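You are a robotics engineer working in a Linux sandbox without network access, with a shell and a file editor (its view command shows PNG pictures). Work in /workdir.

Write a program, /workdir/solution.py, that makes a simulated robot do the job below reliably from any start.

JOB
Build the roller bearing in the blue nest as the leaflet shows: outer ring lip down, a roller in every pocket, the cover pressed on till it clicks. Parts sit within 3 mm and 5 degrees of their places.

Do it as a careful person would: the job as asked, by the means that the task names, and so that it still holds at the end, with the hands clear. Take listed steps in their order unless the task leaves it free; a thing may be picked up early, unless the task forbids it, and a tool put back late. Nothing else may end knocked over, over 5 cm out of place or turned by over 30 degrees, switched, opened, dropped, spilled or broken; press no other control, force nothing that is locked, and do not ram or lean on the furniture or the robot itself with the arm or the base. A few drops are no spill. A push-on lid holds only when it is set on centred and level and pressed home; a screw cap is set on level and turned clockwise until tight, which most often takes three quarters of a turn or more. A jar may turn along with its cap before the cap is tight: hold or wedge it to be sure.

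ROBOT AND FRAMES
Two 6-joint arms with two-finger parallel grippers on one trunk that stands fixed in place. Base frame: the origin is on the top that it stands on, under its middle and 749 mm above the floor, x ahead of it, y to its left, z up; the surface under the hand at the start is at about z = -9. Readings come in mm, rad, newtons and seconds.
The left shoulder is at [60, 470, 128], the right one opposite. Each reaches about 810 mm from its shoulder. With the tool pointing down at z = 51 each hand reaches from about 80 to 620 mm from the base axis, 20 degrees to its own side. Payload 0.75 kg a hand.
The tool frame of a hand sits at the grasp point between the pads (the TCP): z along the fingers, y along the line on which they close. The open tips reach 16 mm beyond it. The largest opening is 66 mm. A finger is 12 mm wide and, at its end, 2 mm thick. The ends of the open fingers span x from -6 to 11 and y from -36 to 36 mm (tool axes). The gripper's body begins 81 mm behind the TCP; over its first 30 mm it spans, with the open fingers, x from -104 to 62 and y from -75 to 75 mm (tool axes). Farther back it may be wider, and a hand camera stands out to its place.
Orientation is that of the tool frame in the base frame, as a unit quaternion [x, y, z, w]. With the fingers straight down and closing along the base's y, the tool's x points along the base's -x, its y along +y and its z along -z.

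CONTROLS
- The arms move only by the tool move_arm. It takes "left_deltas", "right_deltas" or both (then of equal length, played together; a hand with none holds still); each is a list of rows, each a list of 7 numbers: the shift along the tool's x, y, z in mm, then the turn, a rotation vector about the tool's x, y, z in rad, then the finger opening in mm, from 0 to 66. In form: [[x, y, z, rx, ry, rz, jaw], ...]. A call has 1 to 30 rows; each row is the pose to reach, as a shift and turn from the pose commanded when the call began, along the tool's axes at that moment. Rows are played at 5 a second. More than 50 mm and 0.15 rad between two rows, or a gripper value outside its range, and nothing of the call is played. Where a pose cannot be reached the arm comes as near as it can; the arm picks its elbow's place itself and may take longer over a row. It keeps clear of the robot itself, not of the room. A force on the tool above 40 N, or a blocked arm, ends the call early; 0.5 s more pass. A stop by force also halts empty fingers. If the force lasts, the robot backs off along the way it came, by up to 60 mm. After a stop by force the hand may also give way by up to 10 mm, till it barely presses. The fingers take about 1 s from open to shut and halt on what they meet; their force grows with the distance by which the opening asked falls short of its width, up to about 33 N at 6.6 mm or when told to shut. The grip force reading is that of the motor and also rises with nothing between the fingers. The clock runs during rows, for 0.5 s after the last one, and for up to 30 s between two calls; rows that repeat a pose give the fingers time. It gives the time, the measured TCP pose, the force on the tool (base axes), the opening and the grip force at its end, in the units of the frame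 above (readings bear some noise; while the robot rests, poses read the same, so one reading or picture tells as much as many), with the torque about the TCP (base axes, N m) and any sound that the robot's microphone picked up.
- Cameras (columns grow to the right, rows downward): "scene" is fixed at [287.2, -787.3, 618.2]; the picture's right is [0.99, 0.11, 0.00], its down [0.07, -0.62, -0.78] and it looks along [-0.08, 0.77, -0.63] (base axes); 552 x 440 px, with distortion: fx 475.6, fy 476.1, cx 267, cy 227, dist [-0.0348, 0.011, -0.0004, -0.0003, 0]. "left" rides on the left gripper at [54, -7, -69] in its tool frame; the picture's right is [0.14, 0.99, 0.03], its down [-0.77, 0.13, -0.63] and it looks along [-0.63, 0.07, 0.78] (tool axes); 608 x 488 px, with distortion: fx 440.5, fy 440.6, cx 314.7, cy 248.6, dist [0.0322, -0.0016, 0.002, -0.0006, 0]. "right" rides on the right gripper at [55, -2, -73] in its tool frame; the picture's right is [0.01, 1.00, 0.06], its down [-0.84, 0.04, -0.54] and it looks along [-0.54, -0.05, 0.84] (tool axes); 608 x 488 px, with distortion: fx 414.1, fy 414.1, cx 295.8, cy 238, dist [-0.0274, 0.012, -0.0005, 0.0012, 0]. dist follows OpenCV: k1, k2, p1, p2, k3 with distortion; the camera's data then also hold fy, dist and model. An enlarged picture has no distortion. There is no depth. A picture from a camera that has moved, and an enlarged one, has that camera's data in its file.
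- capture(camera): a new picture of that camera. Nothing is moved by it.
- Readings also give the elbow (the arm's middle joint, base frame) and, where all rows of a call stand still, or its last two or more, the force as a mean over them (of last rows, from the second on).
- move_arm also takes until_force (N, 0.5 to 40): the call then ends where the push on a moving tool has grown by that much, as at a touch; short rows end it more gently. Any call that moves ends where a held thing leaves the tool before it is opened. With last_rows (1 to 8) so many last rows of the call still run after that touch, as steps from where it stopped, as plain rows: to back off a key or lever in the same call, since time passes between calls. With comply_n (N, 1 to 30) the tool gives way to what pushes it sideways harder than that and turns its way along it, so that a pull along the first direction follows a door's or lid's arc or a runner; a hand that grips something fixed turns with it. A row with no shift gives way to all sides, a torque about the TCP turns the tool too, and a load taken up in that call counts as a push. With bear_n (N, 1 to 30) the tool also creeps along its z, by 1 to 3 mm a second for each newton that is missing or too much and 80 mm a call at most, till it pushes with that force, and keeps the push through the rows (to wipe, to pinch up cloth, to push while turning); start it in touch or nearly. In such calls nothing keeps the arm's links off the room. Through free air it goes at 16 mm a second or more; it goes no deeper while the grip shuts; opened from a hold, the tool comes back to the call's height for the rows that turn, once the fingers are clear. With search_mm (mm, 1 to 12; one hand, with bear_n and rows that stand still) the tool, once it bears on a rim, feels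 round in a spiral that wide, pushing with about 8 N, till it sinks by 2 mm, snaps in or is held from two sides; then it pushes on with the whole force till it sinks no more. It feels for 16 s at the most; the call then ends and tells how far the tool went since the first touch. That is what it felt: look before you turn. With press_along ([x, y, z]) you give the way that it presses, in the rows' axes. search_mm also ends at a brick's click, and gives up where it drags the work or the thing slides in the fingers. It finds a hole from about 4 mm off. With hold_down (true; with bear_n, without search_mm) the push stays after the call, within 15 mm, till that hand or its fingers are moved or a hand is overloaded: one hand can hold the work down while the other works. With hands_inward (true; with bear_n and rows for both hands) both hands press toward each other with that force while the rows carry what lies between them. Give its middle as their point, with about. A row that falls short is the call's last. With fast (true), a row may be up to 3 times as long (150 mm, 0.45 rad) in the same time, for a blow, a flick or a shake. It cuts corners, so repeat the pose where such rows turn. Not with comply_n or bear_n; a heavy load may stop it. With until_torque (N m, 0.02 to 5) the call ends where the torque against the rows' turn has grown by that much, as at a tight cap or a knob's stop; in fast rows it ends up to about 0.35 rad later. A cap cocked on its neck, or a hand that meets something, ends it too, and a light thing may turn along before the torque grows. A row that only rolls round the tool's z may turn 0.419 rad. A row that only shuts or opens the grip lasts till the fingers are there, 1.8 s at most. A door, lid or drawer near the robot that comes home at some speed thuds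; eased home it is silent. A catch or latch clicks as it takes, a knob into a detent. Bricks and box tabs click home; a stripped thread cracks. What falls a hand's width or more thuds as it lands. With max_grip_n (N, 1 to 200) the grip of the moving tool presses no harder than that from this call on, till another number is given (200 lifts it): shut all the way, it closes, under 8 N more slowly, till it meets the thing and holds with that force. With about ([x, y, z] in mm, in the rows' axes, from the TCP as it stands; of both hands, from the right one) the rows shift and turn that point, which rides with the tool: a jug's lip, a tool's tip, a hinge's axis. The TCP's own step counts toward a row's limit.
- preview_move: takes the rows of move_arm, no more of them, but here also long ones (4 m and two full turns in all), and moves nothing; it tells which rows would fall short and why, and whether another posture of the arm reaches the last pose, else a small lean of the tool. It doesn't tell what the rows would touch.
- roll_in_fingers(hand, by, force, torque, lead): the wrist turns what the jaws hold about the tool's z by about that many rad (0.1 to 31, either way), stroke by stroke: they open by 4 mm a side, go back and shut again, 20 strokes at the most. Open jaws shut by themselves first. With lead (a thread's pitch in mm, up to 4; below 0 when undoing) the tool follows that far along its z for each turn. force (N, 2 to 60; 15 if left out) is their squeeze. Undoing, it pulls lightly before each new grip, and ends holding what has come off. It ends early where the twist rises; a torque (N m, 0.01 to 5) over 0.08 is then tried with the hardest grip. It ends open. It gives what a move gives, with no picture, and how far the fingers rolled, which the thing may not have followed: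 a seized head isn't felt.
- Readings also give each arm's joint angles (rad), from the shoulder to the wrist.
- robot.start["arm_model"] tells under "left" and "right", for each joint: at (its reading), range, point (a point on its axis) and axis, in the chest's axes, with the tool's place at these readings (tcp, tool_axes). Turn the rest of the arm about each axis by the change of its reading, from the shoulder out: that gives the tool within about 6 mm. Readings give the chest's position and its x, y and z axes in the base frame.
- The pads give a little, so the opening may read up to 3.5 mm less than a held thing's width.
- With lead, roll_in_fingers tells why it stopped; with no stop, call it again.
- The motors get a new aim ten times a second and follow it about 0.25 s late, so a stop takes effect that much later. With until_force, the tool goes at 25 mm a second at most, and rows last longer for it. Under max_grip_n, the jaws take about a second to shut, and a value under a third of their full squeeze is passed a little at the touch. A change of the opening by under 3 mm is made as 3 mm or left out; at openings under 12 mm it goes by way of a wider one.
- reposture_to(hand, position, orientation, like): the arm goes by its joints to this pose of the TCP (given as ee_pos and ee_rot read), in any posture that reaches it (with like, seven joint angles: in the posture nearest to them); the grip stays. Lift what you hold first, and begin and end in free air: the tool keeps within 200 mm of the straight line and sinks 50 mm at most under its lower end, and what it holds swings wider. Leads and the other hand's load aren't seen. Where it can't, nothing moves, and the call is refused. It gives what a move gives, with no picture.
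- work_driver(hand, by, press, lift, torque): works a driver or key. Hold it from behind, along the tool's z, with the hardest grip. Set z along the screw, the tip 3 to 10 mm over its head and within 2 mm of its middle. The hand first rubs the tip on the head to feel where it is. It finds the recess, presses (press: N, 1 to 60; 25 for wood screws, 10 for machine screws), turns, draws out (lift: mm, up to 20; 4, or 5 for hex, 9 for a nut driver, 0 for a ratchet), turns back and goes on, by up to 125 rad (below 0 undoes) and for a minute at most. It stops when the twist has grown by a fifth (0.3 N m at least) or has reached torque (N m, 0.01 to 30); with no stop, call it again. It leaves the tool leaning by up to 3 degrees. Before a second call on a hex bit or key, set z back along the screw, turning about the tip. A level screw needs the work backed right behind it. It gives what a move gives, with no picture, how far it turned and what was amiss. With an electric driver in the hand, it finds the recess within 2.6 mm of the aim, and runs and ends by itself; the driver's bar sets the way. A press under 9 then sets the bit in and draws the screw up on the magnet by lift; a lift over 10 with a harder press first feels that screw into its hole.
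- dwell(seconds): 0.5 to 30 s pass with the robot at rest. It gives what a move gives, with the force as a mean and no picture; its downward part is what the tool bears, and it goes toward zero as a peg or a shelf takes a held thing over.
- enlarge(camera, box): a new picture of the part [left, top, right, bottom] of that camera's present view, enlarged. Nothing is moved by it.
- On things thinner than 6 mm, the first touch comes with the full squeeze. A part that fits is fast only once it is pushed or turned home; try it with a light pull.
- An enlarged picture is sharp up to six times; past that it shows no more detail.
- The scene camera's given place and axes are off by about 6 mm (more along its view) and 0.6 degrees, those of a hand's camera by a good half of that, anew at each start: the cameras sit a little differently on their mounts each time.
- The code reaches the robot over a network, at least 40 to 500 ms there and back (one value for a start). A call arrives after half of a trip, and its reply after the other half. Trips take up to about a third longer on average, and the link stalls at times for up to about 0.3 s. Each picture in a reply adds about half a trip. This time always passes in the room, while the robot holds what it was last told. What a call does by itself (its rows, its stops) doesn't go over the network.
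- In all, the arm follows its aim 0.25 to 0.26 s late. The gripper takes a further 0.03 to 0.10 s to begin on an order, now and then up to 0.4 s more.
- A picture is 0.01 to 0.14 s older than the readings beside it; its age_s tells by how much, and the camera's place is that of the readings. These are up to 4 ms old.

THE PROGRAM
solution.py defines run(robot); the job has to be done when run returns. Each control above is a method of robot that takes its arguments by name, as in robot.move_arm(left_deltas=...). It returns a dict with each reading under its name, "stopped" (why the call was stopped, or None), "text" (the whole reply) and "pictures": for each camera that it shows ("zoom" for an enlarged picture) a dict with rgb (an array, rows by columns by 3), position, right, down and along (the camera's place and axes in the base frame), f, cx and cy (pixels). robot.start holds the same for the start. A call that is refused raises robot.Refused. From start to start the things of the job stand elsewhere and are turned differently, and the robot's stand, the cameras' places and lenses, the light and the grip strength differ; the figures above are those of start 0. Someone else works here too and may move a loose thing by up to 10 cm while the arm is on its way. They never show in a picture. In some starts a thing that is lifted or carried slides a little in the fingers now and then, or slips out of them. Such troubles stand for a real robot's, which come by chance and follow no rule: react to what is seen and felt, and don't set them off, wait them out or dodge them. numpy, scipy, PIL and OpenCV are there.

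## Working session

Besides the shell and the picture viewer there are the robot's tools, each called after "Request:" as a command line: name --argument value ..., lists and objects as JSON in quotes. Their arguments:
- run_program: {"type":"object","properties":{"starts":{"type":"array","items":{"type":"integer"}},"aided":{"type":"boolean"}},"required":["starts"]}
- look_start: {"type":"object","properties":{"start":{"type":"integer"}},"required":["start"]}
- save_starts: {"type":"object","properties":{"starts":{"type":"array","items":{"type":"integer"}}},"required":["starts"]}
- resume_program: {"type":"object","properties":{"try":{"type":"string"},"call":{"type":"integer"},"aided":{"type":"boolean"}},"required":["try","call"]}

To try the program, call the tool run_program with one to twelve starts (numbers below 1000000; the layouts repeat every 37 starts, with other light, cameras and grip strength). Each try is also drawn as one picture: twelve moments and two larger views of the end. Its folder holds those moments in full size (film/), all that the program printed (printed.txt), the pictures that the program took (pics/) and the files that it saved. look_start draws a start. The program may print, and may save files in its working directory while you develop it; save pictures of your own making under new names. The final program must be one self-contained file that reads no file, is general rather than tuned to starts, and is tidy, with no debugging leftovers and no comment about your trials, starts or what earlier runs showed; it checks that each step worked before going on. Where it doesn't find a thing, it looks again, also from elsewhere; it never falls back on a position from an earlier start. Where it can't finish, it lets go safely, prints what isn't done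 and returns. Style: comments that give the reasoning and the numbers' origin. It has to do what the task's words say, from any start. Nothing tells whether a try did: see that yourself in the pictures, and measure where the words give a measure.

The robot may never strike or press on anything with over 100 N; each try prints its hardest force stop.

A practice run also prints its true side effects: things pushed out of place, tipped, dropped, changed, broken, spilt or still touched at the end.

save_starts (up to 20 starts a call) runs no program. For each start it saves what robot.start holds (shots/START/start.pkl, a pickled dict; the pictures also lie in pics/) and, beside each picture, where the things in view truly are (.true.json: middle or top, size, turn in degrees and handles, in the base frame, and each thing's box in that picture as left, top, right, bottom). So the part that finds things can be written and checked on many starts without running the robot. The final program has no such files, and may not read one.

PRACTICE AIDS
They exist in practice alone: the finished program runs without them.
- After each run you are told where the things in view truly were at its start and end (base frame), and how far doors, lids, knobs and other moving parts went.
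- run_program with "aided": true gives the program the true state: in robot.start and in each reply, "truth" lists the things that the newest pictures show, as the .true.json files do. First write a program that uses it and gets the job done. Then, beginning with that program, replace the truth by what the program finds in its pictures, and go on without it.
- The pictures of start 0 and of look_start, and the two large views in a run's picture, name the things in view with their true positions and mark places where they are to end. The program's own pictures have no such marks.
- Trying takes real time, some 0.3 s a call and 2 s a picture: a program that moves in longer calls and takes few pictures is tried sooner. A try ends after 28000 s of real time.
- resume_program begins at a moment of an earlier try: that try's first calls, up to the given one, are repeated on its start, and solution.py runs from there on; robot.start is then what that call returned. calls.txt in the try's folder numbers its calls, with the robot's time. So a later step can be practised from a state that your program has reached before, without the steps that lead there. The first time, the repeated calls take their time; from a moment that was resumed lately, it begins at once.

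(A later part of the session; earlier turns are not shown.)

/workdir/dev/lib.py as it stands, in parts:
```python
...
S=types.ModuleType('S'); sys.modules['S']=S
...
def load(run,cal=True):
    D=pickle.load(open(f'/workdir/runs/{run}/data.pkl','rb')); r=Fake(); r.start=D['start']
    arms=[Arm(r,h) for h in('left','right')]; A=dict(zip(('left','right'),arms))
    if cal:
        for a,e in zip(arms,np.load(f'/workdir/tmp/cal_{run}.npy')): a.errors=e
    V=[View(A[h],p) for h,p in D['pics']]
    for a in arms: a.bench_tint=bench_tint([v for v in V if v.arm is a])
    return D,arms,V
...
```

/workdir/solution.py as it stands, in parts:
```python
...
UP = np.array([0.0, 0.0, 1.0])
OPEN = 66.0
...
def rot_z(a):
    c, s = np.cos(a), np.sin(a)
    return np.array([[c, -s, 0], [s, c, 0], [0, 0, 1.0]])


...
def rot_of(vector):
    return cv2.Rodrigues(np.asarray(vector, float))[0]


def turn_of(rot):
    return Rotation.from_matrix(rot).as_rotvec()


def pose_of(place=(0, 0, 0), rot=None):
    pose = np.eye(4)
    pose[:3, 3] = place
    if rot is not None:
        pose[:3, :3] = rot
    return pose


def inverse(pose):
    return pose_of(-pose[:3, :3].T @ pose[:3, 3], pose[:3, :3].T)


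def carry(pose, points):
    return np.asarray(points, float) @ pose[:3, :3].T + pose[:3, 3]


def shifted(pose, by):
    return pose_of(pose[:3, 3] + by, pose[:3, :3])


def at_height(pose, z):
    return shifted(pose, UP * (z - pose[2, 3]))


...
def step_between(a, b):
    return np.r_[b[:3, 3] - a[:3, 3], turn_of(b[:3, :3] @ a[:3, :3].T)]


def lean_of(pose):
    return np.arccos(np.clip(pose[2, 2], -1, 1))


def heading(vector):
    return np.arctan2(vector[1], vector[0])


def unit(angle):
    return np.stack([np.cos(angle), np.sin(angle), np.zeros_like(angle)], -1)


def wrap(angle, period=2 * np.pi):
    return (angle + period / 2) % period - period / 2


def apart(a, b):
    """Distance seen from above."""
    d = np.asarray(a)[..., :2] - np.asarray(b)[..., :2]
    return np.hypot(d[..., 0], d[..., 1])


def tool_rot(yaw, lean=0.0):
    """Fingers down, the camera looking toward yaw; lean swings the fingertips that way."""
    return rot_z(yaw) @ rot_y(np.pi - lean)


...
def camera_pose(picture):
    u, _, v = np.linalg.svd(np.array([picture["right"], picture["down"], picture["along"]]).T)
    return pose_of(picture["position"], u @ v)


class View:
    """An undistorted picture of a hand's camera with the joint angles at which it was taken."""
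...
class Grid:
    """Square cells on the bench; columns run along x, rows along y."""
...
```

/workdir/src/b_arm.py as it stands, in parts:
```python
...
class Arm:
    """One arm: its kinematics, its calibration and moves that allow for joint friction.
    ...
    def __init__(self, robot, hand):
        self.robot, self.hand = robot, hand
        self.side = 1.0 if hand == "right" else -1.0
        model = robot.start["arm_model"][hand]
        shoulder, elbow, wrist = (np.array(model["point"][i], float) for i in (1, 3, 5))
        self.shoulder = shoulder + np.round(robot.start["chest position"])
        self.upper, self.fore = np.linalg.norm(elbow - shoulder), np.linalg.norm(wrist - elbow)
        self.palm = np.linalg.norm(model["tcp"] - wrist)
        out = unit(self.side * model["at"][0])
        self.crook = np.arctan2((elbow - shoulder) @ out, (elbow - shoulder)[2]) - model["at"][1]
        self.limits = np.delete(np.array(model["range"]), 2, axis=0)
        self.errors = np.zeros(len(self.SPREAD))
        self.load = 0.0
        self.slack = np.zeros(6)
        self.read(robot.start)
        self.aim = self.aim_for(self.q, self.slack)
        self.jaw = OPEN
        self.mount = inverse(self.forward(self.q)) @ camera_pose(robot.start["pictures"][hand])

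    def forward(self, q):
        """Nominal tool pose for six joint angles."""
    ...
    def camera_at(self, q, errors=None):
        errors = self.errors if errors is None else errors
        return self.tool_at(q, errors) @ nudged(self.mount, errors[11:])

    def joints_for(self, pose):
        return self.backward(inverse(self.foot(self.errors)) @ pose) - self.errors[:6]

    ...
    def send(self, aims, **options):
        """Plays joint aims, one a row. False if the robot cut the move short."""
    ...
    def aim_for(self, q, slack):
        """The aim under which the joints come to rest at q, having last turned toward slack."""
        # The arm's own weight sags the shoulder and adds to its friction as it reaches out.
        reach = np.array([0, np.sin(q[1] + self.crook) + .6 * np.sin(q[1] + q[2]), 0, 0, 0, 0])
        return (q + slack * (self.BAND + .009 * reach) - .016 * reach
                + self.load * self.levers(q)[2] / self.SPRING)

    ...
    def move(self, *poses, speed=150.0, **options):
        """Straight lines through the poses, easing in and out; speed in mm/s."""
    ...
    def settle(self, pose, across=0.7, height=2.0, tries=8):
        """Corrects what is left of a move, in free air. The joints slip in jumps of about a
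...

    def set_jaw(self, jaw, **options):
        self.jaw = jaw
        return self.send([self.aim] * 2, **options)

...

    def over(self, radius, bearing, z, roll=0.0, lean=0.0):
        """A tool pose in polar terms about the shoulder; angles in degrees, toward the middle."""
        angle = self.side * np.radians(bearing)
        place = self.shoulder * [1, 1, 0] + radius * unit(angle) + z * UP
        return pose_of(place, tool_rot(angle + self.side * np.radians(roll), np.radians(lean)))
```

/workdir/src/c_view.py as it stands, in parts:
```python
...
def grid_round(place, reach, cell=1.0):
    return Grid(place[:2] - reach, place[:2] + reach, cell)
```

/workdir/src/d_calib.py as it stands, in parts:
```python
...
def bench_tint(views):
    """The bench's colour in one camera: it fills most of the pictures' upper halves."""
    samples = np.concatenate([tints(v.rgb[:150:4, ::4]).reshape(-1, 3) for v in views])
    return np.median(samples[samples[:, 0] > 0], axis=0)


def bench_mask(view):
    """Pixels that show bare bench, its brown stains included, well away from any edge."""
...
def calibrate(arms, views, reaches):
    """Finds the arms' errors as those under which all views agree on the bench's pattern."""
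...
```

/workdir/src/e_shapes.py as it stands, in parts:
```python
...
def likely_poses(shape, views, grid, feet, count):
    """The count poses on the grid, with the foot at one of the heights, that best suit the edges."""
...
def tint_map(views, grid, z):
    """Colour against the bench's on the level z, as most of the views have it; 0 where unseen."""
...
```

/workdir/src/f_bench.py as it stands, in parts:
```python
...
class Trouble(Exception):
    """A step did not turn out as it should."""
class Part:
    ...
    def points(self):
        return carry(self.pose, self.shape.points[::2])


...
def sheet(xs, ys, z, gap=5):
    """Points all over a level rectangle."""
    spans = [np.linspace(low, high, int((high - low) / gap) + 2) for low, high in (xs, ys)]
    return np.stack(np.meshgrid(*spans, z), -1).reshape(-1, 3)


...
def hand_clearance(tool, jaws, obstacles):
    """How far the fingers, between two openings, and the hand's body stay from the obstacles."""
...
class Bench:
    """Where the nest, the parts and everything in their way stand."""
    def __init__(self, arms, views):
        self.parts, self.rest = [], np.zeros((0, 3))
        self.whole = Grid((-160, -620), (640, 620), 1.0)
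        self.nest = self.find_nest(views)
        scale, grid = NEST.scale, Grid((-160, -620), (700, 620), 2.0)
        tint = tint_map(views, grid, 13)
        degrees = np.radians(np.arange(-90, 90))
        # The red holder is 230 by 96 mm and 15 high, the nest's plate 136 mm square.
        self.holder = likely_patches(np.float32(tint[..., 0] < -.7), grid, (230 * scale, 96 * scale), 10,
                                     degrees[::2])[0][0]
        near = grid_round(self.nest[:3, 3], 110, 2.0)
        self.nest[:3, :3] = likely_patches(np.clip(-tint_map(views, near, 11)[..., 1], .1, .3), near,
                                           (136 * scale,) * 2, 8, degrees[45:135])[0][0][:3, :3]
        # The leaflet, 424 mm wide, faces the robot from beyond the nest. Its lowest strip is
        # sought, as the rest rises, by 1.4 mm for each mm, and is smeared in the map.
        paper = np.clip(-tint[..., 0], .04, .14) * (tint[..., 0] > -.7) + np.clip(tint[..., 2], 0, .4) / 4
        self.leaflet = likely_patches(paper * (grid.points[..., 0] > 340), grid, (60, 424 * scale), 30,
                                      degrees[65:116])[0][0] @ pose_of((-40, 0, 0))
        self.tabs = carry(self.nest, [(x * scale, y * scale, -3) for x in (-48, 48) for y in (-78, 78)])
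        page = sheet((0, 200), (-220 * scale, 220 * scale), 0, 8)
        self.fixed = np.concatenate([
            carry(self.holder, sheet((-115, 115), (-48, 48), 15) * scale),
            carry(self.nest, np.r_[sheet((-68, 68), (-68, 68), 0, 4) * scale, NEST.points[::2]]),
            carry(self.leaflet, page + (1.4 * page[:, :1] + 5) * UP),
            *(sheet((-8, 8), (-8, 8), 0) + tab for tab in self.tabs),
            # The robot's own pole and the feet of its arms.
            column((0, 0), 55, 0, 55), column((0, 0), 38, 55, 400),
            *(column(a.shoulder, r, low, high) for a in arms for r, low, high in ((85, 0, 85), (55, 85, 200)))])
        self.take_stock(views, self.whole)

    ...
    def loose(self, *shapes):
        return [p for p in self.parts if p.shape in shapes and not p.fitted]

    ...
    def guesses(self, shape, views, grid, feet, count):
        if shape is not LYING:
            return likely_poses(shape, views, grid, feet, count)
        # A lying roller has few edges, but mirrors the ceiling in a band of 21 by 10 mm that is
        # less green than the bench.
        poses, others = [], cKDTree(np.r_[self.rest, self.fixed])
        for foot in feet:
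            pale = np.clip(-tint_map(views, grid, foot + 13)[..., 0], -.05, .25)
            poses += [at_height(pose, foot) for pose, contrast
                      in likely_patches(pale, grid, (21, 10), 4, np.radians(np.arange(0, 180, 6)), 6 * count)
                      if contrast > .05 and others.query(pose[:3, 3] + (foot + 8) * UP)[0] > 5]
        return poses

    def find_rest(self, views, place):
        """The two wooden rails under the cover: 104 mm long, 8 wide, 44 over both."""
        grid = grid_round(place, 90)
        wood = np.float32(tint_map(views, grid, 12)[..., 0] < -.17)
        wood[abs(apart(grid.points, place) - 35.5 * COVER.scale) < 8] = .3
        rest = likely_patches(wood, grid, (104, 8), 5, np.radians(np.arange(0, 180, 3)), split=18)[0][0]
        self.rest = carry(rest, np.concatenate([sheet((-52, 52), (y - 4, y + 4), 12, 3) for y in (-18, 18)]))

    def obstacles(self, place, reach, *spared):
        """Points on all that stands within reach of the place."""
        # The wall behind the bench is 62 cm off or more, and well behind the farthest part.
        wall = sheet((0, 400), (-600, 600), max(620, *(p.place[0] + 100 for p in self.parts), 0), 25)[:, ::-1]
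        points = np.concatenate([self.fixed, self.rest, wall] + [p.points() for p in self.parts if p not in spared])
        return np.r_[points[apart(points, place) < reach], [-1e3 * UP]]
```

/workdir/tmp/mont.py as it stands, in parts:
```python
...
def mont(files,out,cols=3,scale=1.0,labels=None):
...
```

View /workdir/tmp/m1.png

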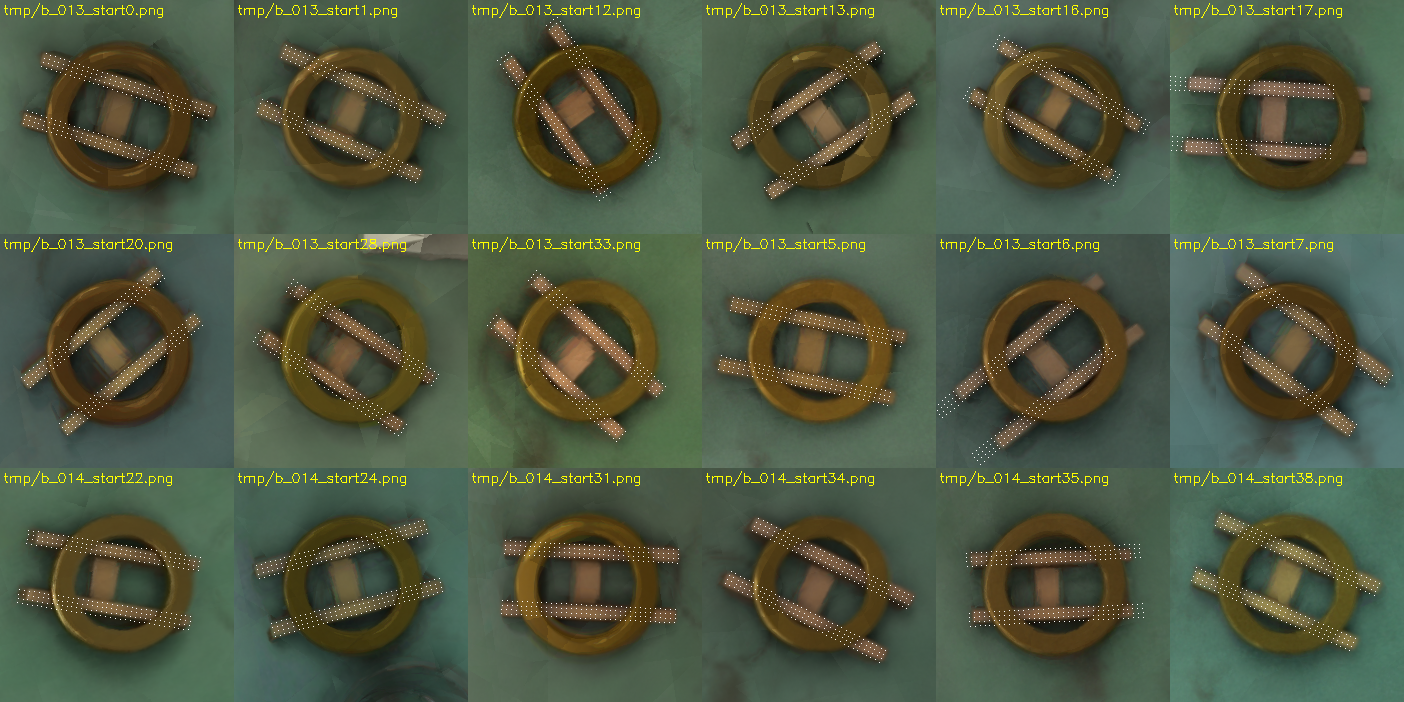

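```bash
cd /workdir && python3 - <<'E'
s=open('src/f_bench.py').read()
s=s.replace('''        self.rest = carry(rest, np.concatenate([sheet((-52, 52), (y - 4, y + 4), 12, 3) for y in (-18, 18)]))''','''        # The cover hides where they end, so they are taken to stand out on either side of it.
        ends = carry(inverse(rest), place)[0] + np.array([-66, 66])
        self.rest = carry(rest, np.concatenate([sheet(ends, (y - 4, y + 4), 12, 3) for y in (-18, 18)]))''')
s=s.replace('''            pale = np.clip(-tint_map(views, grid, foot + 13)[..., 0], -.05, .25)
''','''            pale = -tint_map(views, grid, foot + 13)[..., 0]
            pale = np.clip(pale, -.05, .25) * (ndimage.maximum_filter(pale, 3) < .6)
''')
s=s.replace("Grid((-160, -620), (640, 620), 1.0)","Grid((-160, -580), (640, 580), 1.0)")
open('src/f_bench.py','w').write(s)
s=open('src/b_arm.py').read()
a=s.index('    def set_jaw'); b=s.index('    def over')
s=s[:a]+'''    def swing(self, start, end):
        """Poses from start to end round the shoulder, with the wrist rolling within its range."""
        polar, tilts = [], []
        for pose in (start, end):
            bearing, yaw = heading(pose[:3, 3] - self.shoulder), heading(pose[:3, 1]) - np.pi / 2
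            polar.append([apart(pose[:3, 3], self.shoulder), bearing, pose[2, 3], wrap(yaw - bearing)])
            tilts.append(rot_z(-yaw) @ pose[:3, :3])
        shares, turn = np.linspace(0, 1, 13)[1:], turn_of(tilts[1] @ tilts[0].T)
        return [pose_of(self.shoulder * [1, 1, 0] + radius * unit(bearing) + z * UP,
                        rot_z(bearing + roll) @ rot_of(share * turn) @ tilts[0])
                for share, (radius, bearing, z, roll) in zip(shares, np.linspace(*polar, 13)[1:])]

    def strain(self, pose):
        """A cost for holding the pose: infinite out of reach, and high near full stretch, where
        the arm moves in larger jumps."""
        q = self.joints_for(pose)
        spare = self.upper + self.fore - np.linalg.norm(pose[:3, 3] - pose[:3, 2] * self.palm - self.shoulder)
        room = np.min(np.minimum(q - self.limits[:, 0], self.limits[:, 1] - q))
        if spare < 8 or room < .04:
            return np.inf
        return (max(80 - spare, 0) / 30) ** 2 + (max(.3 - room, 0) / .2) ** 2 + (q[5] / 2) ** 2

    def set_jaw(self, jaw, **options):
        self.jaw = min(jaw, OPEN)
        return self.send([self.aim] * 2, **options)

    def look(self, at=None):
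        """A picture of this hand's camera, enlarged to what holds the given points."""
        if at is not None:
            local = carry(inverse(self.camera_at(self.q)), at)
            pixels = local[:, :2] / local[:, 2:] * self.lens["f"] + [self.lens["cx"], self.lens["cy"]]
            whole = np.array(self.lens["rgb"].shape[1::-1])
            low, high = np.clip([pixels.min(0) - 35, pixels.max(0) + 35], 0, whole)
            size = whole * max(.3, *(high - low) / whole)
            if size[0] < .9 * whole[0]:
                low = np.clip((low + high - size) / 2, 0, whole - size)
                box = np.r_[low, low + size].astype(int).tolist()
                return View(self, self.robot.enlarge(camera=self.hand, box=box)["pictures"]["zoom"])
        return View(self, self.robot.capture(camera=self.hand)["pictures"][self.hand])

'''+s[b:]
s=s.replace('''        self.mount = inverse(self.forward(self.q)) @ camera_pose(robot.start["pictures"][hand])''','''        self.lens = robot.start["pictures"][hand]
        self.mount = inverse(self.forward(self.q)) @ camera_pose(self.lens)''')
open('src/b_arm.py','w').write(s.rstrip()+'\n\n')
E
cat > src/g_job.py <<'E'

# ---------------------------------------------------------------- the job

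# Poses as Arm.over takes them. The survey covers each arm's side of the bench from above the
# leaflet's reach; the turned looks after it tell the wrist's errors from the camera's.
HOME = (230, 10, 250)
SURVEY = ([(200, b, 240, 0, -30) for b in (-15, 25, 65, 105, 140)]
          + [(270, b, 240, 0, -10) for b in (115, 88, 62, 36, 10, -15)]
          + [(350, -5, 240), (360, 15, 240), (390, 35, 240), (380, 55, 240, 0, -5), (380, 75, 240, 0, -5),
             (460, 65, 240), (460, 48, 240, 0, 5)])
TURNED = [(440, 60, 180, 70, -10), (380, 50, 160, 140), (380, 60, 150, 0, 15), (420, 65, 180, -70, -10),
          (400, 55, 160, -140)]

# For each part: how far below its top the fingertips take it (mm), and its weight (N) by its volume.
HOLDS = {OUTER: (18, 5.2), CAGE: (8, 1.9), ROLLER: (9, .3), COVER: (6, 1.1), INNER: (9, 2.6), LYING: (11, .3)}
# Height at which fingers and loads travel: over the finished bearing's 45 mm.
TRAVEL = 60.0


def grip_of(shape, lean, side=0):
    """The tool's pose in the part's frame: astride it, or astride its wall on that side."""
    place = (0, side * (shape.bore + shape.radius) / 2, shape.height - HOLDS[shape][0])
    return pose_of(place, tool_rot(0, np.radians(lean))) @ pose_of(-TIP)


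def width_of(shape):
    """What lies between the fingers: the part, or the wall of one that is too wide for them."""
    return 2 * shape.radius if 2 * shape.radius < OPEN else shape.radius - shape.bore


def turned(pose, yaw):
    return pose @ pose_of(rot=rot_z(yaw))


def tips_at(tool, z):
    return shifted(tool, UP * (z - carry(tool, TIP)[2]))


class Job:
    def __init__(self, robot):
        self.arms = [Arm(robot, hand) for hand in ("left", "right")]
        self.bench = None

    def survey(self, poses):
        views = []
        for arm in self.arms:
            self.go_home(arm)
        for arm in self.arms:
            for pose in poses:
                arm.move(arm.over(*pose))
                views.append(arm.look())
            self.go_home(arm)
        return views

    def get_bearings(self):
        views = self.survey(SURVEY + TURNED)
        for arm in self.arms:
            arm.bench_tint = bench_tint([v for v in views if v.arm is arm])
        for view in views:
            view.bare = bench_mask(view)
        calibrate(self.arms, views, (24, 12, 4))
        self.bench = Bench(self.arms, views)

    # ------------------------------------------------------------ getting about

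    def go_home(self, arm):
        if np.linalg.norm(step_between(arm.pose, arm.over(*HOME))) > 20:
            self.travel(arm, arm.over(*HOME))

    def travel(self, arm, goal):
        """Swings to the goal, by way of a higher pose nearer the shoulder if something is in the way."""
        start = arm.pose
        ways = [arm.swing(start, goal)]
        for z in (170, 240):
            for radius in (330, 250):
                via = arm.over(radius, 60, z)
                ways.append(arm.swing(start, via) + arm.swing(via, goal))

        def room(way):
            if not self.bench:
                return 0
            return min(12, *(min(hand_clearance(p, (0, arm.jaw), self.bench.obstacles(p[:3, 3], 250)))
                             - 50 * np.isinf(arm.strain(p)) for p in way[:-1]))
        way = ways[0] if room(ways[0]) == 12 else max(ways, key=room)
        if self.bench and (way is not ways[0] or room(way) < 12): note('  way', [room(w) for w in ways])  #DBG
        if not arm.move(*way):
            raise Trouble("a move was stopped: " + arm.reply["stopped"])

    def cost(self, arm, tool, jaws, obstacles, rise):
        """How ill the pose suits: for reach, also rise mm higher, and for room round the hand."""
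        strain = max(arm.strain(tool), arm.strain(shifted(tool, rise * UP)))
        if np.isinf(strain):
            return strain
        fingers, body = hand_clearance(tool, jaws, obstacles)
        return strain + (max(7 - fingers, 0) / 2) ** 2 + (max(25 - body, 0) / 5) ** 2

    def best_turn(self, arm, shape, pose, grip, spare, obstacles, step=9):
        """The cost and pose of the part turned about its axis as suits the hand best."""
        jaws = (width_of(shape), min(width_of(shape) + spare, OPEN))
        poses = [turned(pose, yaw) for yaw in np.radians(np.arange(0, 360, step))]
        return min(((self.cost(arm, p @ grip, jaws, obstacles, TRAVEL - pose[2, 3]), p) for p in poses),
                   key=lambda option: option[0])

    def plan(self, part, goals):
        """The cheapest way to bring the part to the goal that each arm has for it: its cost, the
        arm, the grip, and the part's poses before and after."""
        shape, options = part.shape, []
        here = self.bench.obstacles(part.place, 220, part)
        for arm, goal in zip(self.arms, goals):
            there = self.bench.obstacles(goal, 220, part, *(p for p in self.bench.parts if p.fitted))
            for lean in (0, 12, -12, 24, -24):
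                for side in (0,) if 2 * shape.radius < OPEN else (-1, 1):
                    if (lean / 12) ** 2 < min([o[0] for o in options] + [np.inf]):
                        grip = grip_of(shape, lean, side)
                        a, before = self.best_turn(arm, shape, part.pose, grip, 13, here, 36 if shape is CAGE else 9)
                        b, after = self.best_turn(arm, shape, pose_of(goal), grip, 8, there)
                        options.append((a + 2 * b + (lean / 12) ** 2, arm, grip, before, after))
        return min(options, key=lambda option: option[0])

    # ------------------------------------------------------------ taking and setting

    def see(self, arm, part, view=None):
        view = view or arm.look(part.points())
        guesses = [part.pose] + likely_poses(part.shape, [view], grid_round(part.place, part.shape.radius + 15),
                                             [part.place[2]], 1)
        pose, support = max((fit(part.shape, g, [view], (3, 3, .02, .001, .001, .1)) for g in guesses), key=lambda f: f[1])
        note('  see', part.shape.name, pose[:3, 3] - part.place, support)  #DBG
        turn = wrap(heading(pose[:3, 0]) - heading(part.pose[:3, 0]), np.pi / 5) if part.shape is CAGE else 0
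        part.pose = pose_of(pose[:3, 3], rot_z(turn) @ part.pose[:3, :3])
        return support

    def take(self, arm, part, grip):
        shape = part.shape
        self.go_home(self.arms[1 - self.arms.index(arm)])
        arm.jaw = OPEN
        self.travel(arm, tips_at(part.pose @ grip, TRAVEL + 5))
        self.see(arm, part)
        tool = part.pose @ grip
        arm.jaw = min(width_of(shape) + 13, OPEN)
        above = shifted(tool, UP * (HOLDS[shape][0] + 8))
        arm.move(above, speed=60)
        arm.settle(above, 1.5, 3)
        arm.move(tool, speed=30, free=False)
        ok = arm.settle(tool, .8, 1.3)
        note('  at grip', ok, step_between(tool, arm.pose) * [1, 1, 1, 57, 57, 57])  #DBG
        held = inverse(arm.pose) @ part.pose
        held[1, 3] = inverse(grip)[1, 3]
        arm.set_jaw(0)
        note('  shut', arm.width, width_of(shape), arm.reply[arm.hand + '_grip_force'], step_between(tool, arm.pose) * [1, 1, 1, 57, 57, 57])  #DBG
        arm.load = HOLDS[shape][1]
        self.bench.parts.remove(part)
        up = shifted(tool, UP * (TRAVEL - part.place[2]))
        arm.move(up, speed=60)
        note('  lifted', arm.width, step_between(up, arm.pose) * [1, 1, 1, 57, 57, 57])  #DBG
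        return held

    def in_hand(self, arm, shape, held, view):
        pose, support = fit(shape, view.tool @ held, [view], (2, 2, 2, .05, .05, .05))
        note('  in hand', arm.width, step_between(held, inverse(view.tool) @ pose) * [1, 1, 1, 57, 57, 57], support)  #DBG
        view.info = (shape.name, held)  #DBG

    def set_in(self, arm, part, held, goal, clear):
        shape, grip = part.shape, inverse(held)
        above = at_height(goal, clear) @ grip
        arm.move(above, speed=40)
        ok = arm.settle(above, .6, 2.5)
        self.in_hand(arm, shape, held, arm.look(carry(arm.pose @ held, np.r_[shape.points, [0 * UP]])))
        arm.move(goal @ grip, speed=20, free=False)
        note('  down', ok, step_between(goal @ grip, arm.pose) * [1, 1, 1, 57, 57, 57], arm.reply['stopped'])  #DBG
        arm.look()  #DBG
        arm.load = 0
        if shape is OUTER:
            arm.send([arm.aim_for(arm.q, 0)] * 2)
        arm.set_jaw(width_of(shape) + 8)
        note('  open', step_between(goal @ grip, arm.pose) * [1, 1, 1, 57, 57, 57])  #DBG
        arm.move(tips_at(arm.pose, TRAVEL), speed=50)
        arm.jaw = OPEN
        arm.move(pose_of(self.bench.nest[:3, 3] + 75 * UP + arm.pose[:3, 0] * 25, arm.pose[:3, :3]))

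    def install(self, part, goals, release, clear, foot):
        plate = self.bench.nest[2, 3]
        cost, arm, grip, part.pose, goal = self.plan(part, [np.r_[g[:2], plate + release] for g in goals])
        note(part.shape.name, part.place, arm.hand, cost, 'lean', np.degrees(lean_of(grip)) - 180, 'roll', [np.degrees(arm.joints_for(p @ grip)[5]).round() for p in (part.pose, goal)])  #DBG
        held = self.take(arm, part, grip)
        self.travel(arm, at_height(goal, TRAVEL) @ inverse(held))
        view = arm.look()
        self.in_hand(arm, part.shape, held, view)
        for other in self.bench.parts:
            if other.fitted and other.shape in (OUTER, CAGE):
                self.see(arm, Part(other.shape, other.pose), view)
        self.set_in(arm, part, held, goal, plate + clear)
        part.pose, part.fitted = at_height(goal, plate + foot), True
        self.bench.parts.append(part)
        view = arm.look(carry(self.bench.nest, OUTER.points))
        for other in self.bench.parts:
            if other is part or other.fitted and other.shape is CAGE:
                self.see(arm, other, view)
        return arm

    def build(self):
        self.get_bearings()
        bench = self.bench
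        middle, top = bench.nest[:3, 3], OUTER.height
        self.install(bench.loose(OUTER)[0], [middle] * 2, -2, 14, 0)
        cage = bench.loose(CAGE)[0]
        self.install(cage, [middle] * 2, top + 2 + HOLDS[CAGE][0] - CAGE.height, top + 6, 0)
        free = list(POCKETS * CAGE.scale)
        for roller in bench.loose(ROLLER):
            pockets = carry(cage.pose, free)
            arm = self.install(roller, [min(pockets, key=lambda p: apart(p, a.shoulder)) for a in self.arms],
                               top + 2 + HOLDS[ROLLER][0] - ROLLER.height, top + 4, 2.5)
            free.pop(np.argmin(apart(pockets, arm.shoulder)))
        arm = self.install(bench.loose(COVER)[0], [middle] * 2, top + 2, top + 8, CAGE.height)
        tool = pose_of(middle + (top + 8) * UP, tool_rot(heading(middle - arm.shoulder), .2)) @ pose_of(-TIP)
        arm.move(tool)
        arm.settle(tool)
        arm.move(shifted(tool, -10 * UP), speed=20, free=False)
        for n in (5, 10, 20, 30):
            arm.send([arm.aim] * 10, bear_n=n)
            note('press', n, carry(arm.pose, TIP) - middle, arm.force, arm.reply['text'][:400].replace('\n', '|'))  #DBG
            arm.aim = arm.aim_for(arm.q, 0)
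        arm.move(pose_of(self.bench.nest[:3, 3] + 75 * UP + arm.pose[:3, 0] * 25, arm.pose[:3, :3]))
        note('after', arm.pose[:3, 3] - middle)  #DBG
        arm.move(pose_of(self.bench.nest[:3, 3] + 75 * UP + arm.pose[:3, 0] * 25, arm.pose[:3, :3]))
        arm.look(carry(self.bench.nest, OUTER.points))
        arm = self.install(bench.loose(INNER)[0], [middle] * 2, 2 + HOLDS[INNER][0], top + 6, 0)
        self.go_home(arm)


def run(robot):
    Job(robot).build()
E
cat > dev/hooks.py <<'E'


import pickle, traceback
np.set_printoptions(suppress=True, linewidth=200, precision=2)
LOG = dict(views=[], sends=[])
def fmt(x):
    if isinstance(x, (list, tuple)): return '[' + ' '.join(fmt(y) for y in x) + ']'
    if isinstance(x, np.ndarray): return '[' + ' '.join('%.1f' % y for y in x.ravel()) + ']'
    if isinstance(x, (float, np.floating)): return '%.2f' % x
    return str(x)
def note(*a): print('%3d' % len(LOG['views']), *map(fmt, a))
_init = View.__init__
def init(self, arm, picture):
    _init(self, arm, picture)
    LOG['views'].append((self, dict(hand=arm.hand, width=arm.width, pic={k: v for k, v in picture.items() if k != 'rgb'})))
View.__init__ = init
_read = Arm.read
def read(self, reply):
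    _read(self, reply)
    LOG['sends'].append((self.hand, len(LOG['views']), self.q, self.width, self.force, reply['text']))
    odd = [l for l in reply['text'].split('\n') if l and not l.startswith(('left_', 'right_', 'time_s', 'chest'))]
    odd = [l for l in odd if any(w in l for w in ('reach', 'ound', 'click', 'thud', 'topp', 'short', 'left the', 'clear of'))]
    if odd and len(LOG['sends']) > 2: note('   !', self.hand, ' | '.join(odd)[:260])
Arm.read = read
_job = Job.__init__
def job(self, robot):
    _job(self, robot); LOG['job'] = self
Job.__init__ = job
_run = run
def run(robot):
    try: _run(robot)
    except Exception: print(traceback.format_exc()[-1500:])
    j = LOG['job']
    pickle.dump(dict(views=[dict(d, info=getattr(v, 'info', None)) for v, d in LOG['views']], sends=LOG['sends'], start=dict(robot.start),
                     errors=[a.errors for a in j.arms], scale=NEST.scale, nest=j.bench and j.bench.nest), open('log.pkl', 'wb'))
E
cat > build.sh <<'E'
#!/bin/bash
cd /workdir
if [ "$1" = final ]; then cat src/[a-z]_*.py | grep -v '#DBG' > solution.py; else cat src/[a-z]_*.py dev/hooks.py $@ > solution.py; fi
python3 -c "import solution"
E
chmod +x build.sh; ./build.sh; python3 - <<'E'
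import sys; sys.path[:0]=['/workdir/dev']
from lib import *
S.note=note
D,arms,V=load('013_start0'); print(arms[0].limits.T); S.note=lambda *a:None
J=Job.__new__(Job); J.arms=arms; J.bench=B=Bench(arms,V)
for p in B.parts[:6]:
    t=time.time(); c,a,g,b,af=J.plan(p,[B.nest[:3,3]+20*UP]*2); note(p.shape.name,p.place,c,a.hand,np.degrees(lean_of(g))-180,np.degrees([a.joints_for(x@g)[5] for x in (b,af)]),time.time()-t)
E
```

```text
[[-3.05 -1.82  0.03 -3.05 -1.83 -3.05]
 [ 3.05  1.22  3.11  3.05  2.2   3.05]]
outer ring [437.34, -140.75, -0.17] 0.01 right 0.0 [-6.44, -3.59] 0.37
cover [330.56, 252.11, 12.87] 1.27 left -12.0 [-38.79, -22.88] 0.44
cage [50.72, 198.82, -0.02] 1.39 left -12.0 [12.94, -33.35] 0.35
inner ring [269.32, 122.78, 0.16] 2.19 left -12.0 [-4.59, 4.91] 0.27
roller [382.9, 32.28, -0.04] 1.95 left -12.0 [0.46, 4.93] 0.3
roller [134.14, -104.52, 0.11] 0.0 right 0.0 [-1.83, -0.3] 0.18
```

Request:
run_program --starts '[0,22,4]'

```text
start 0: the program ran to its end; ended at 655 s after 450 calls; force stops 1, the hardest at 40 N; side effects: none; picture: runs/015_start0/film.png
truly, at the start (base frame, mm): 
truly, at the end (base frame, mm): 
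 0.834, -0.039, 0.08]|left_contact_force: [0.2, -4.7, 10.0]|left_mean force: [-0.26, -1.37, 9.99]|left_wrist_torque: [-0.12, 0.46, -0.16]|left_gripper_width: 66.0|left_grip_force: 0.0|left_joint angles: [1.164, 0.67, 0.0, 1.141, -0.023, 1.155, 0.014]|left_elbow: [152.0, 256.0, 325.9]|right_ee_pos: [283.4, -425.2, 241.4]|right_ee_r
111 press 10 [-1.1 -0.7 39.3] [-2.3 2.8 13.6] time_s: 611.4|left_ee_pos: [285.7, -42.1, 57.4]|left_ee_rot: [0.546, 0.833, -0.039, 0.079]|left_contact_force: [-2.3, 2.8, 13.6]|left_mean force: [-1.02, 0.45, 12.98]|left_wrist_torque: [-0.13, 0.62, -0.27]|left_gripper_width: 66.0|left_grip_force: 0.0|left_joint angles: [1.164, 0.67, 0.0, 1.141, -0.024, 1.154, 0.009]|left_elbow: [152.0, 256.0, 325.9]|right_ee_pos: [283.4, -425.2, 241.4]|right_ee_
111 press 20 [-0.8 -1.8 39.7] [-4.6 7.5 22.7] time_s: 614.1|left_ee_pos: [285.9, -43.1, 57.7]|left_ee_rot: [0.556, 0.826, -0.041, 0.084]|left_contact_force: [-4.6, 7.5, 22.7]|left_mean force: [-3.66, 7.71, 21.87]|left_wrist_torque: [0.11, 0.72, -0.6]|left_gripper_width: 66.0|left_grip_force: 0.0|left_joint angles: [1.164, 0.668, 0.0, 1.147, -0.024, 1.141, -0.014]|left_elbow: [152.0, 256.0, 325.9]|right_ee_pos: [283.4, -425.2, 241.4]|right_ee_
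111    ! left stopped in row 8 (left hand): the force on the tool passed its limit at 40 N (the readings are from after the stop); the commanded pose is now the measured one
111 press 30 [4.6 -6.5 28.2] [0.7 -1.7 4.9] time_s: 616.3|left_ee_pos: [291.0, -47.6, 46.1]|left_ee_rot: [0.557, 0.824, -0.046, 0.092]|left_contact_force: [0.7, -1.7, 4.9]|left_mean force: [-5.22, 10.82, 22.15]|left_wrist_torque: [-0.23, 0.22, -0.11]|left_gripper_width: 65.9|left_grip_force: 0.1|left_joint angles: [1.159, 0.691, 0.0, 1.148, -0.024, 1.098, -0.024]|left_elbow: [155.0, 252.9, 321.0]|right_ee_pos: [283.4, -425.3, 241.4]|right_e
111 after [-9.2 24.0 67.7]
112 inner ring [269.1 122.6 0.4] left 2.21 lean -12.00 roll [-4.00 5.00]
113   see inner ring [-0.1 0.3 0.1] 0.94
113   at grip True [-0.0 0.3 1.2 -0.1 -0.0 -0.1]
113   shut 54.50 54.80 33.30 [-0.5 0.4 1.6 -0.2 0.0 -0.1]
113   lifted 54.50 [-1.4 2.3 -2.4 0.3 0.3 0.4]
114   in hand 54.50 [-0.0 0.1 -0.1 0.2 0.2 -0.0] 0.92
114   see outer ring [-0.2 0.1 -0.0] 0.38
114   see cage [1.5 0.9 -0.0] 0.29
115   in hand 54.50 [-0.2 0.3 -0.0 0.0 -0.1 -0.0] 0.93
115   down True [2.2 -3.7 20.6 -1.5 -0.9 -0.7] None
116   open [2.5 -4.1 20.6 -1.7 -0.9 -0.6]
117   see cage [-0.1 -0.0 -0.0] 0.38
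117   see inner ring [14.6 14.8 0.0] 0.23

start 22: the program ran to its end; ended at 547 s after 380 calls; force stops 1, the hardest at 40 N; side effects: none; picture: runs/015_start22/film.png
truly, at the start (base frame, mm): 
truly, at the end (base frame, mm): 
0.568, 0.816, -0.029, 0.101]|left_contact_force: [-2.6, 5.4, 8.7]|left_mean force: [-1.89, 5.46, 8.47]|left_wrist_torque: [-0.17, 0.08, 0.02]|left_gripper_width: 65.3|left_grip_force: 0.1|left_joint angles: [1.168, 0.581, 0.0, 1.325, -0.066, 1.035, -0.021]|left_elbow: [143.9, 273.0, 346.0]|right_ee_pos: [288.9, -429.8, 242.1]|right_ee_r
111 press 10 [1.0 -2.0 32.0] [-3.7 10.5 12.9] time_s: 511.3|left_ee_pos: [281.4, -20.7, 51.3]|left_ee_rot: [0.568, 0.817, -0.029, 0.101]|left_contact_force: [-3.7, 10.5, 12.9]|left_mean force: [-3.84, 9.77, 12.5]|left_wrist_torque: [0.24, 0.29, 0.04]|left_gripper_width: 65.3|left_grip_force: 0.1|left_joint angles: [1.168, 0.583, 0.0, 1.325, -0.066, 1.033, -0.019]|left_elbow: [144.1, 272.1, 346.1]|right_ee_pos: [288.9, -429.8, 242.1]|right_ee_
111 press 20 [3.1 -6.6 31.6] [-7.6 14.6 22.0] time_s: 513.9|left_ee_pos: [283.2, -25.0, 50.9]|left_ee_rot: [0.567, 0.815, -0.035, 0.11]|left_contact_force: [-7.6, 14.6, 22.0]|left_mean force: [-6.37, 14.77, 20.13]|left_wrist_torque: [0.45, 0.29, 0.09]|left_gripper_width: 65.3|left_grip_force: 0.1|left_joint angles: [1.168, 0.586, 0.0, 1.321, -0.068, 1.012, -0.019]|left_elbow: [145.2, 270.8, 344.9]|right_ee_pos: [288.9, -429.8, 242.1]|right_ee
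111    ! left stopped in row 5 (left hand): the force on the tool passed its limit at 40 N (the readings are from after the stop); the commanded pose is now the measured one
111 press 30 [4.4 -9.7 31.8] [2.0 -3.1 4.0] time_s: 515.5|left_ee_pos: [284.3, -28.0, 51.0]|left_ee_rot: [0.564, 0.817, -0.038, 0.114]|left_contact_force: [2.0, -3.1, 4.0]|left_mean force: [-8.83, 19.79, 26.52]|left_wrist_torque: [0.23, 0.15, 0.03]|left_gripper_width: 65.3|left_grip_force: 0.1|left_joint angles: [1.168, 0.59, 0.0, 1.318, -0.068, 1.0, -0.012]|left_elbow: [145.0, 270.9, 344.0]|right_ee_pos: [288.9, -429.7, 242.1]|right_ee_rot
111 after [-9.6 21.2 67.5]
112 inner ring [230.6 312.7 0.2] left 1.00 lean -12.00 roll [-4.00 2.00]
113   see inner ring [0.3 0.2 0.1] 0.95
113   at grip True [0.2 0.1 -0.5 0.2 0.2 -0.1]
113   shut 52.40 52.59 29.10 [-0.3 0.3 -1.2 0.2 0.2 -0.1]
113   lifted 52.40 [-2.0 1.1 -2.1 0.1 0.2 -0.5]
114   in hand 52.40 [-0.6 -0.3 -1.0 0.2 0.1 -0.0] 0.88
114   see outer ring [8.4 7.4 -0.0] 0.32
114   see cage [7.6 8.4 0.0] 0.15
115   in hand 52.40 [-0.6 -0.2 -1.0 0.1 0.1 -0.0] 0.93
115   down True [3.0 -6.1 13.4 -1.6 -0.8 0.3] None
116   open [0.6 -2.6 3.2 -0.3 -0.3 0.0]
117   see cage [0.8 -3.8 -0.0] 0.17
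117   see inner ring [-3.2 -14.6 0.0] 0.19

start 4: the program ran to its end; ended at 207 s after 110 calls; force stops 1, the hardest at 40 N; side effects: bearing outer is still touched; picture: runs/015_start4/film.png
truly, at the start (base frame, mm): outer ring middle [207.0, 107.0, 14.0], turned 78.0 degrees; brass cage middle [121.0, 266.0, 12.0], turned 95.0 degrees; bearing roller middle [173.0, 0.0, 10.0], turned -143.0 degrees; bearing roller middle [149.0, -364.0, 10.0], turned 83.0 degrees; bearing roller middle [180.0, -327.0, 10.0], turned 123.0 degrees; bearing roller middle [377.0, -23.0, 10.0], turned 112.0 degrees; bearing roller middle [400.0, -300.0, 10.0], turned -100.0 degrees; bearing roller middle [122.0, -126.0, 10.0], turned 94.0 degrees; bearing roller middle [389.0, -338.0, 10.0], turned 122.0 degrees; bearing roller middle [374.0, -169.0, 10.0], turned 123.0 degrees; bearing roller middle [392.0, -418.0, 10.0], turned 111.0 degrees; bearing roller middle [29.0, -183.0, 10.0], turned -108.0 degrees; inner ring middle [366.0, 52.0, 14.0], turned 116.0 degrees; brass cage cover middle [525.0, 156.0, 13.0], turned 107.0 degrees; leaflet middle [580.0, -254.0, 142.0], turned -105.0 degrees; roller holder middle [245.0, -302.0, 6.0], turned -92.0 degrees
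truly, at the end (base frame, mm): outer ring middle [207.0, 101.0, 52.0], turned 76.0 degrees; brass cage middle [121.0, 266.0, 12.0], turned 95.0 degrees; bearing roller middle [173.0, 0.0, 10.0], turned -143.0 degrees; bearing roller middle [377.0, -23.0, 10.0], turned 112.0 degrees; bearing roller middle [400.0, -300.0, 10.0], turned -100.0 degrees; bearing roller middle [122.0, -126.0, 10.0], turned 94.0 degrees; bearing roller middle [389.0, -338.0, 10.0], turned 122.0 degrees; bearing roller middle [374.0, -169.0, 10.0], turned 123.0 degrees; bearing roller middle [392.0, -418.0, 10.0], turned 111.0 degrees; bearing roller middle [29.0, -183.0, 10.0], turned -108.0 degrees; inner ring middle [366.0, 52.0, 14.0], turned 116.0 degrees; brass cage cover middle [525.0, 156.0, 13.0], turned 107.0 degrees; wooden rest middle [530.0, 159.0, 5.0], turned -61.0 degrees; roller holder middle [245.0, -302.0, 6.0], turned -92.0 degrees
 46 found outer ring [203.8 105.3 -0.2] 0.64
 46 found cover [521.1 153.4 11.5] 0.79
 46 found cage [117.7 264.9 0.5] 0.60
 46 found inner ring [362.1 50.0 -0.0] 0.75
 46 found roller [175.5 -327.7 0.8] 0.67
 46 found roller [373.2 -24.8 0.2] 0.65
 46 found roller [369.4 -170.4 0.2] 0.64
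 46 found roller [24.9 -184.2 0.4] 0.62
 46 found roller [168.9 -1.2 0.1] 0.62
 46 found roller [117.1 -127.0 -0.1] 0.61
 46 found roller [144.2 -364.5 1.3] 0.60
 46 found roller [383.9 -339.8 -0.4] 0.60
 46 found roller [394.7 -300.6 -0.1] 0.55
 46 found lying roller [344.9 581.8 7.7] 0.37
 46 outer ring [203.8 105.3 -0.2] right 5.17 lean 0.00 roll [-84.00 -1.00]
 47   see outer ring [-0.5 -0.2 0.0] 0.94
 47   at grip True [0.2 -0.3 0.9 0.4 -0.1 0.4]
 47   shut 7.20 7.44 29.80 [0.1 -0.3 1.9 0.4 -0.1 0.4]
 47   lifted 7.20 [-0.4 -2.2 -14.7 -1.4 0.2 -0.0]
 47    ! right stopped in row 3 (right hand): the force on the tool passed its limit at 40 N (the readings are from after the stop); the commanded pose is now the measured one
Traceback (most recent call last):
  File "solution.py", line 1108, in run
    try: _run(robot)
         ~~~~^^^^^^^
  File "solution.py", line 1077, in run
    Job(robot).build()
    ~~~~~~~~~~~~~~~~^^
  File "solution.py", line 1050, in build
    self.install(bench.loose(OUTER)[0], [middle] * 2, -2, 14, 0)
    ~~~~~~~~~~~~^^^^^^^^^^^^^^^^^^^^^^^^^^^^^^^^^^^^^^^^^^^^^^^^
  File "solution.py", line 1031, in install
    self.travel(arm, at_height(goal, TRAVEL) @ inverse(held))
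    ~~~~~~~~~~~^^^^^^^^^^^^^^^^^^^^^^^^^^^^^^^^^^^^^^^^^^^^^^
  File "solution.py", line 933, in travel
    raise Trouble("a move was stopped: " + arm.reply["stopped"])
<run_path>.Trouble: a move was stopped: stopped in row 3 (right hand): the force on the tool passed its limit at 40 N (the readings are from after the stop); the commanded pose is now the measured one
```

```bash
cd /workdir; grep -v found runs/015_start0/printed.txt | grep -v 'see outer' | cut -c1-130 | head -75; grep -v found runs/015_start0/printed.txt | grep -A14 ' cover \[' | cut -c1-130 | head -16
```

```text
 46 outer ring [436.9 -140.9 -0.2] right 0.67 lean 0.00 roll [3.00 -4.00]
 47   at grip False [0.4 -0.3 0.0 -0.1 0.0 -0.2]
 47   shut 7.40 7.75 33.40 [0.6 0.4 -0.2 0.1 -0.0 -0.3]
 47   lifted 7.40 [-0.8 0.1 0.9 0.1 0.1 -0.1]
 48   in hand 7.40 [0.6 0.5 0.1 -0.6 0.2 -0.0] 0.85
 49   in hand 7.40 [0.2 0.0 -0.5 0.1 -0.4 0.0] 0.80
 49   down False [-0.2 0.6 1.7 0.1 -0.2 0.3] None
 50   open [0.6 0.1 1.8 0.1 -0.5 0.3]
 51 cage [50.4 198.8 0.7] left 1.40 lean -12.00 roll [13.00 -33.00]
 52   see cage [0.4 0.0 -0.0] 0.93
 52   at grip True [0.4 -0.2 0.4 0.1 -0.3 -0.1]
 52   shut 8.70 11.37 33.40 [0.4 0.2 -0.7 0.3 -0.4 -0.4]
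 52   lifted 8.70 [1.4 1.5 0.1 0.2 -0.3 -0.7]
 52   way [-3.32 12 12 12 12]
 53   in hand 8.70 [-0.8 1.0 -0.8 0.1 -0.2 -0.3] 0.81
 54   in hand 8.70 [-0.7 1.0 -0.8 0.1 0.0 -0.4] 0.84
 54   down False [-0.7 -1.9 4.8 -0.3 0.4 0.7] None
 55   open [-0.5 -1.8 4.3 -0.3 0.4 1.2]
 56   see cage [-0.3 -0.1 -0.0] 0.94
 56 roller [382.6 31.9 0.0] left 1.00 lean -12.00 roll [1.00 -5.00]
 57   see roller [-0.0 -0.0 0.0] 0.87
 57   at grip True [-0.0 0.2 -1.0 0.3 0.2 -0.0]
 57   shut 14.50 15.92 32.70 [0.3 -0.4 -1.6 0.1 0.0 -0.1]
 57   lifted 14.50 [0.3 -0.3 1.3 0.0 0.1 -0.3]
 58   in hand 14.50 [0.8 -0.1 -1.9 0.5 0.2 -0.1] 0.68
 58   see cage [-0.3 -0.3 -0.0] 0.84
 59   in hand 14.50 [0.2 0.3 -1.2 -0.0 0.0 0.0] 0.73
 59   down False [1.6 -3.8 5.2 -0.6 -0.2 0.2] None
 60   open [1.7 -4.1 5.2 -0.6 -0.3 0.2]
 61   see cage [0.1 -0.7 -0.0] 0.87
 61   see roller [-0.1 -0.3 0.0] 0.28
 61 roller [465.9 -330.9 0.0] right 0.00 lean 0.00 roll [2.00 1.00]
 62   see roller [0.0 0.8 0.0] 0.86
 62   at grip True [-0.4 0.6 0.5 -0.2 -0.1 0.1]
 62   shut 14.50 15.92 33.10 [-0.7 0.8 -0.1 0.0 0.1 0.4]
 62   lifted 14.50 [-1.0 -0.9 0.2 0.0 -0.3 -0.2]
 63   in hand 14.50 [0.2 -0.7 -0.2 2.0 1.3 -0.0] 0.73
 63   see cage [0.1 -0.4 -0.0] 0.68
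 64   in hand 14.50 [0.7 0.5 -1.6 -0.2 0.9 -0.0] 0.81
 64   down True [1.8 1.9 5.6 0.2 -0.5 -0.0] None
 65   open [1.0 1.6 2.8 0.1 -0.3 -0.0]
 66   see cage [-0.1 -0.4 -0.0] 0.81
 66   see roller [-11.4 16.9 -0.0] 0.35
 66 roller [230.1 -191.5 -0.1] right 0.00 lean 0.00 roll [-4.00 -2.00]
 67   see roller [-0.4 0.3 0.0] 0.87
 67   at grip True [-0.1 0.3 0.3 -0.2 0.0 0.1]
 67   shut 14.30 15.92 32.60 [0.6 0.1 0.3 -0.1 0.1 0.4]
 67   lifted 14.30 [-0.1 -1.6 1.4 -0.2 0.1 -0.4]
 68   in hand 14.30 [0.9 -0.4 -0.2 1.5 1.3 0.0] 0.72
 68   see cage [0.3 0.2 -0.0] 0.63
 69   in hand 14.30 [0.4 0.2 -0.6 0.3 0.1 0.0] 0.75
 69   down True [0.5 0.3 -0.1 -0.1 0.2 -0.0] None
 70   open [1.2 -0.1 -0.0 -0.1 0.2 -0.2]
 71   see cage [0.2 1.3 -0.0] 0.76
 71   see roller [-0.1 2.3 0.0] 0.83
 71 roller [133.5 -105.0 0.1] right 0.00 lean 0.00 roll [-2.00 3.00]
 72   see roller [-0.3 -0.1 0.0] 0.85
 72   at grip True [-0.5 -0.2 0.7 -0.1 -0.1 0.4]
 72   shut 14.50 15.92 32.60 [-1.2 -1.0 0.1 -0.2 -0.2 0.4]
 72   lifted 14.50 [-1.0 -2.7 0.6 -0.3 -0.2 0.2]
 73   in hand 14.50 [-0.2 -0.4 -1.0 1.5 1.9 -0.0] 0.70
 73   see cage [0.3 0.1 0.0] 0.39
 74   in hand 14.50 [0.9 0.3 -6.3 -0.2 -5.4 0.0] 0.60
 74   down True [0.2 0.1 -0.6 -0.0 -0.0 0.1] None
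 75   open [0.1 0.1 -0.6 -0.0 -0.0 0.1]
 76   see cage [0.4 -1.2 -0.0] 0.74
 76   see roller [0.4 -2.1 0.0] 0.55
 76 roller [188.3 6.9 0.2] right 0.07 lean 0.00 roll [31.00 -4.00]
 77   see roller [-0.4 0.7 0.0] 0.83
 77   at grip True [0.4 -0.3 -0.0 -0.3 -0.1 0.2]
 77   shut 14.50 15.92 33.10 [0.3 -0.5 -1.2 -0.4 -0.0 -0.1]
 77   lifted 14.50 [0.3 -1.4 0.8 0.1 -0.1 -0.2]
 78   in hand 14.50 [0.4 0.3 -0.9 -0.1 1.8 -0.0] 0.73
 78   see cage [0.2 -0.3 -0.0] 0.46
 79   in hand 14.50 [-3.3 3.9 -1.0 -11.0 -7.5 -0.1] 0.50
106 cover [330.4 251.9 13.1] left 1.32 lean -12.00 roll [-39.00 -23.00]
107   see cover [-0.0 -0.3 0.0] 0.94
107   at grip False [-1.2 0.8 -1.8 -0.1 0.5 0.6]
107   shut 12.60 13.44 32.70 [-1.0 0.7 -1.8 -0.0 0.5 0.5]
107   lifted 12.60 [-2.6 -1.6 -2.4 -0.2 0.1 0.3]
108   in hand 12.60 [2.7 0.7 0.4 0.6 -3.6 -0.1] 0.59
108   see outer ring [-0.1 0.3 -0.0] 0.62
108   see cage [-0.9 0.1 -0.0] 0.28
109   in hand 12.70 [-3.6 0.6 2.8 -2.0 -7.8 0.5] 0.46
109   down False [-5.0 -1.8 2.1 0.0 -0.0 -0.3] None
110   open [-0.7 -1.5 2.2 -0.4 -0.1 -0.0]
111   see cage [-0.4 -0.2 -0.0] 0.23
111   see cover [-0.7 1.7 0.0] 0.37
111 press 5 [-1.3 -0.5 39.3] [0.2 -4.7 10.0] time_s: 608.8|left_ee_pos: [285.5, -41.9, 57.4]|left_ee_rot: [0.544, 0.834, -0.039, 0
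111 press 10 [-1.1 -0.7 39.3] [-2.3 2.8 13.6] time_s: 611.4|left_ee_pos: [285.7, -42.1, 57.4]|left_ee_rot: [0.546, 0.833, -0.039, 
111 press 20 [-0.8 -1.8 39.7] [-4.6 7.5 22.7] time_s: 614.1|left_ee_pos: [285.9, -43.1, 57.7]|left_ee_rot: [0.556, 0.826, -0.041, 
```

```bash
cd /workdir && cat > tmp/pics.py <<'E'
import sys,glob; sys.path[:0]=['/workdir/tmp']
from mont import mont
# usage: pics.py run cols scale n n a-b ...   (numbers as in printed.txt)
F=[];L=[]
cols,scale=int(sys.argv[1]),float(sys.argv[2])
for a in sys.argv[3:]:
    if 'start' in a: run=a; fs=[f for f in sorted(glob.glob(f'/workdir/runs/{run}/pics/*.png'),key=lambda f:int(f.split('/')[-1].split('_')[0])) if '/000_' not in f]; continue
    r=[int(x) for x in a.split('-')]
    for i in range(r[0],r[-1]+1):
        if i<=len(fs): F.append(fs[i-1]); L.append(f'{run} {i}')
mont(F,'/workdir/tmp/m1.png',cols,scale,L)
E
python3 tmp/pics.py 4 0.75 015_start0 47-61 106-110
```

```text
(no output)
```

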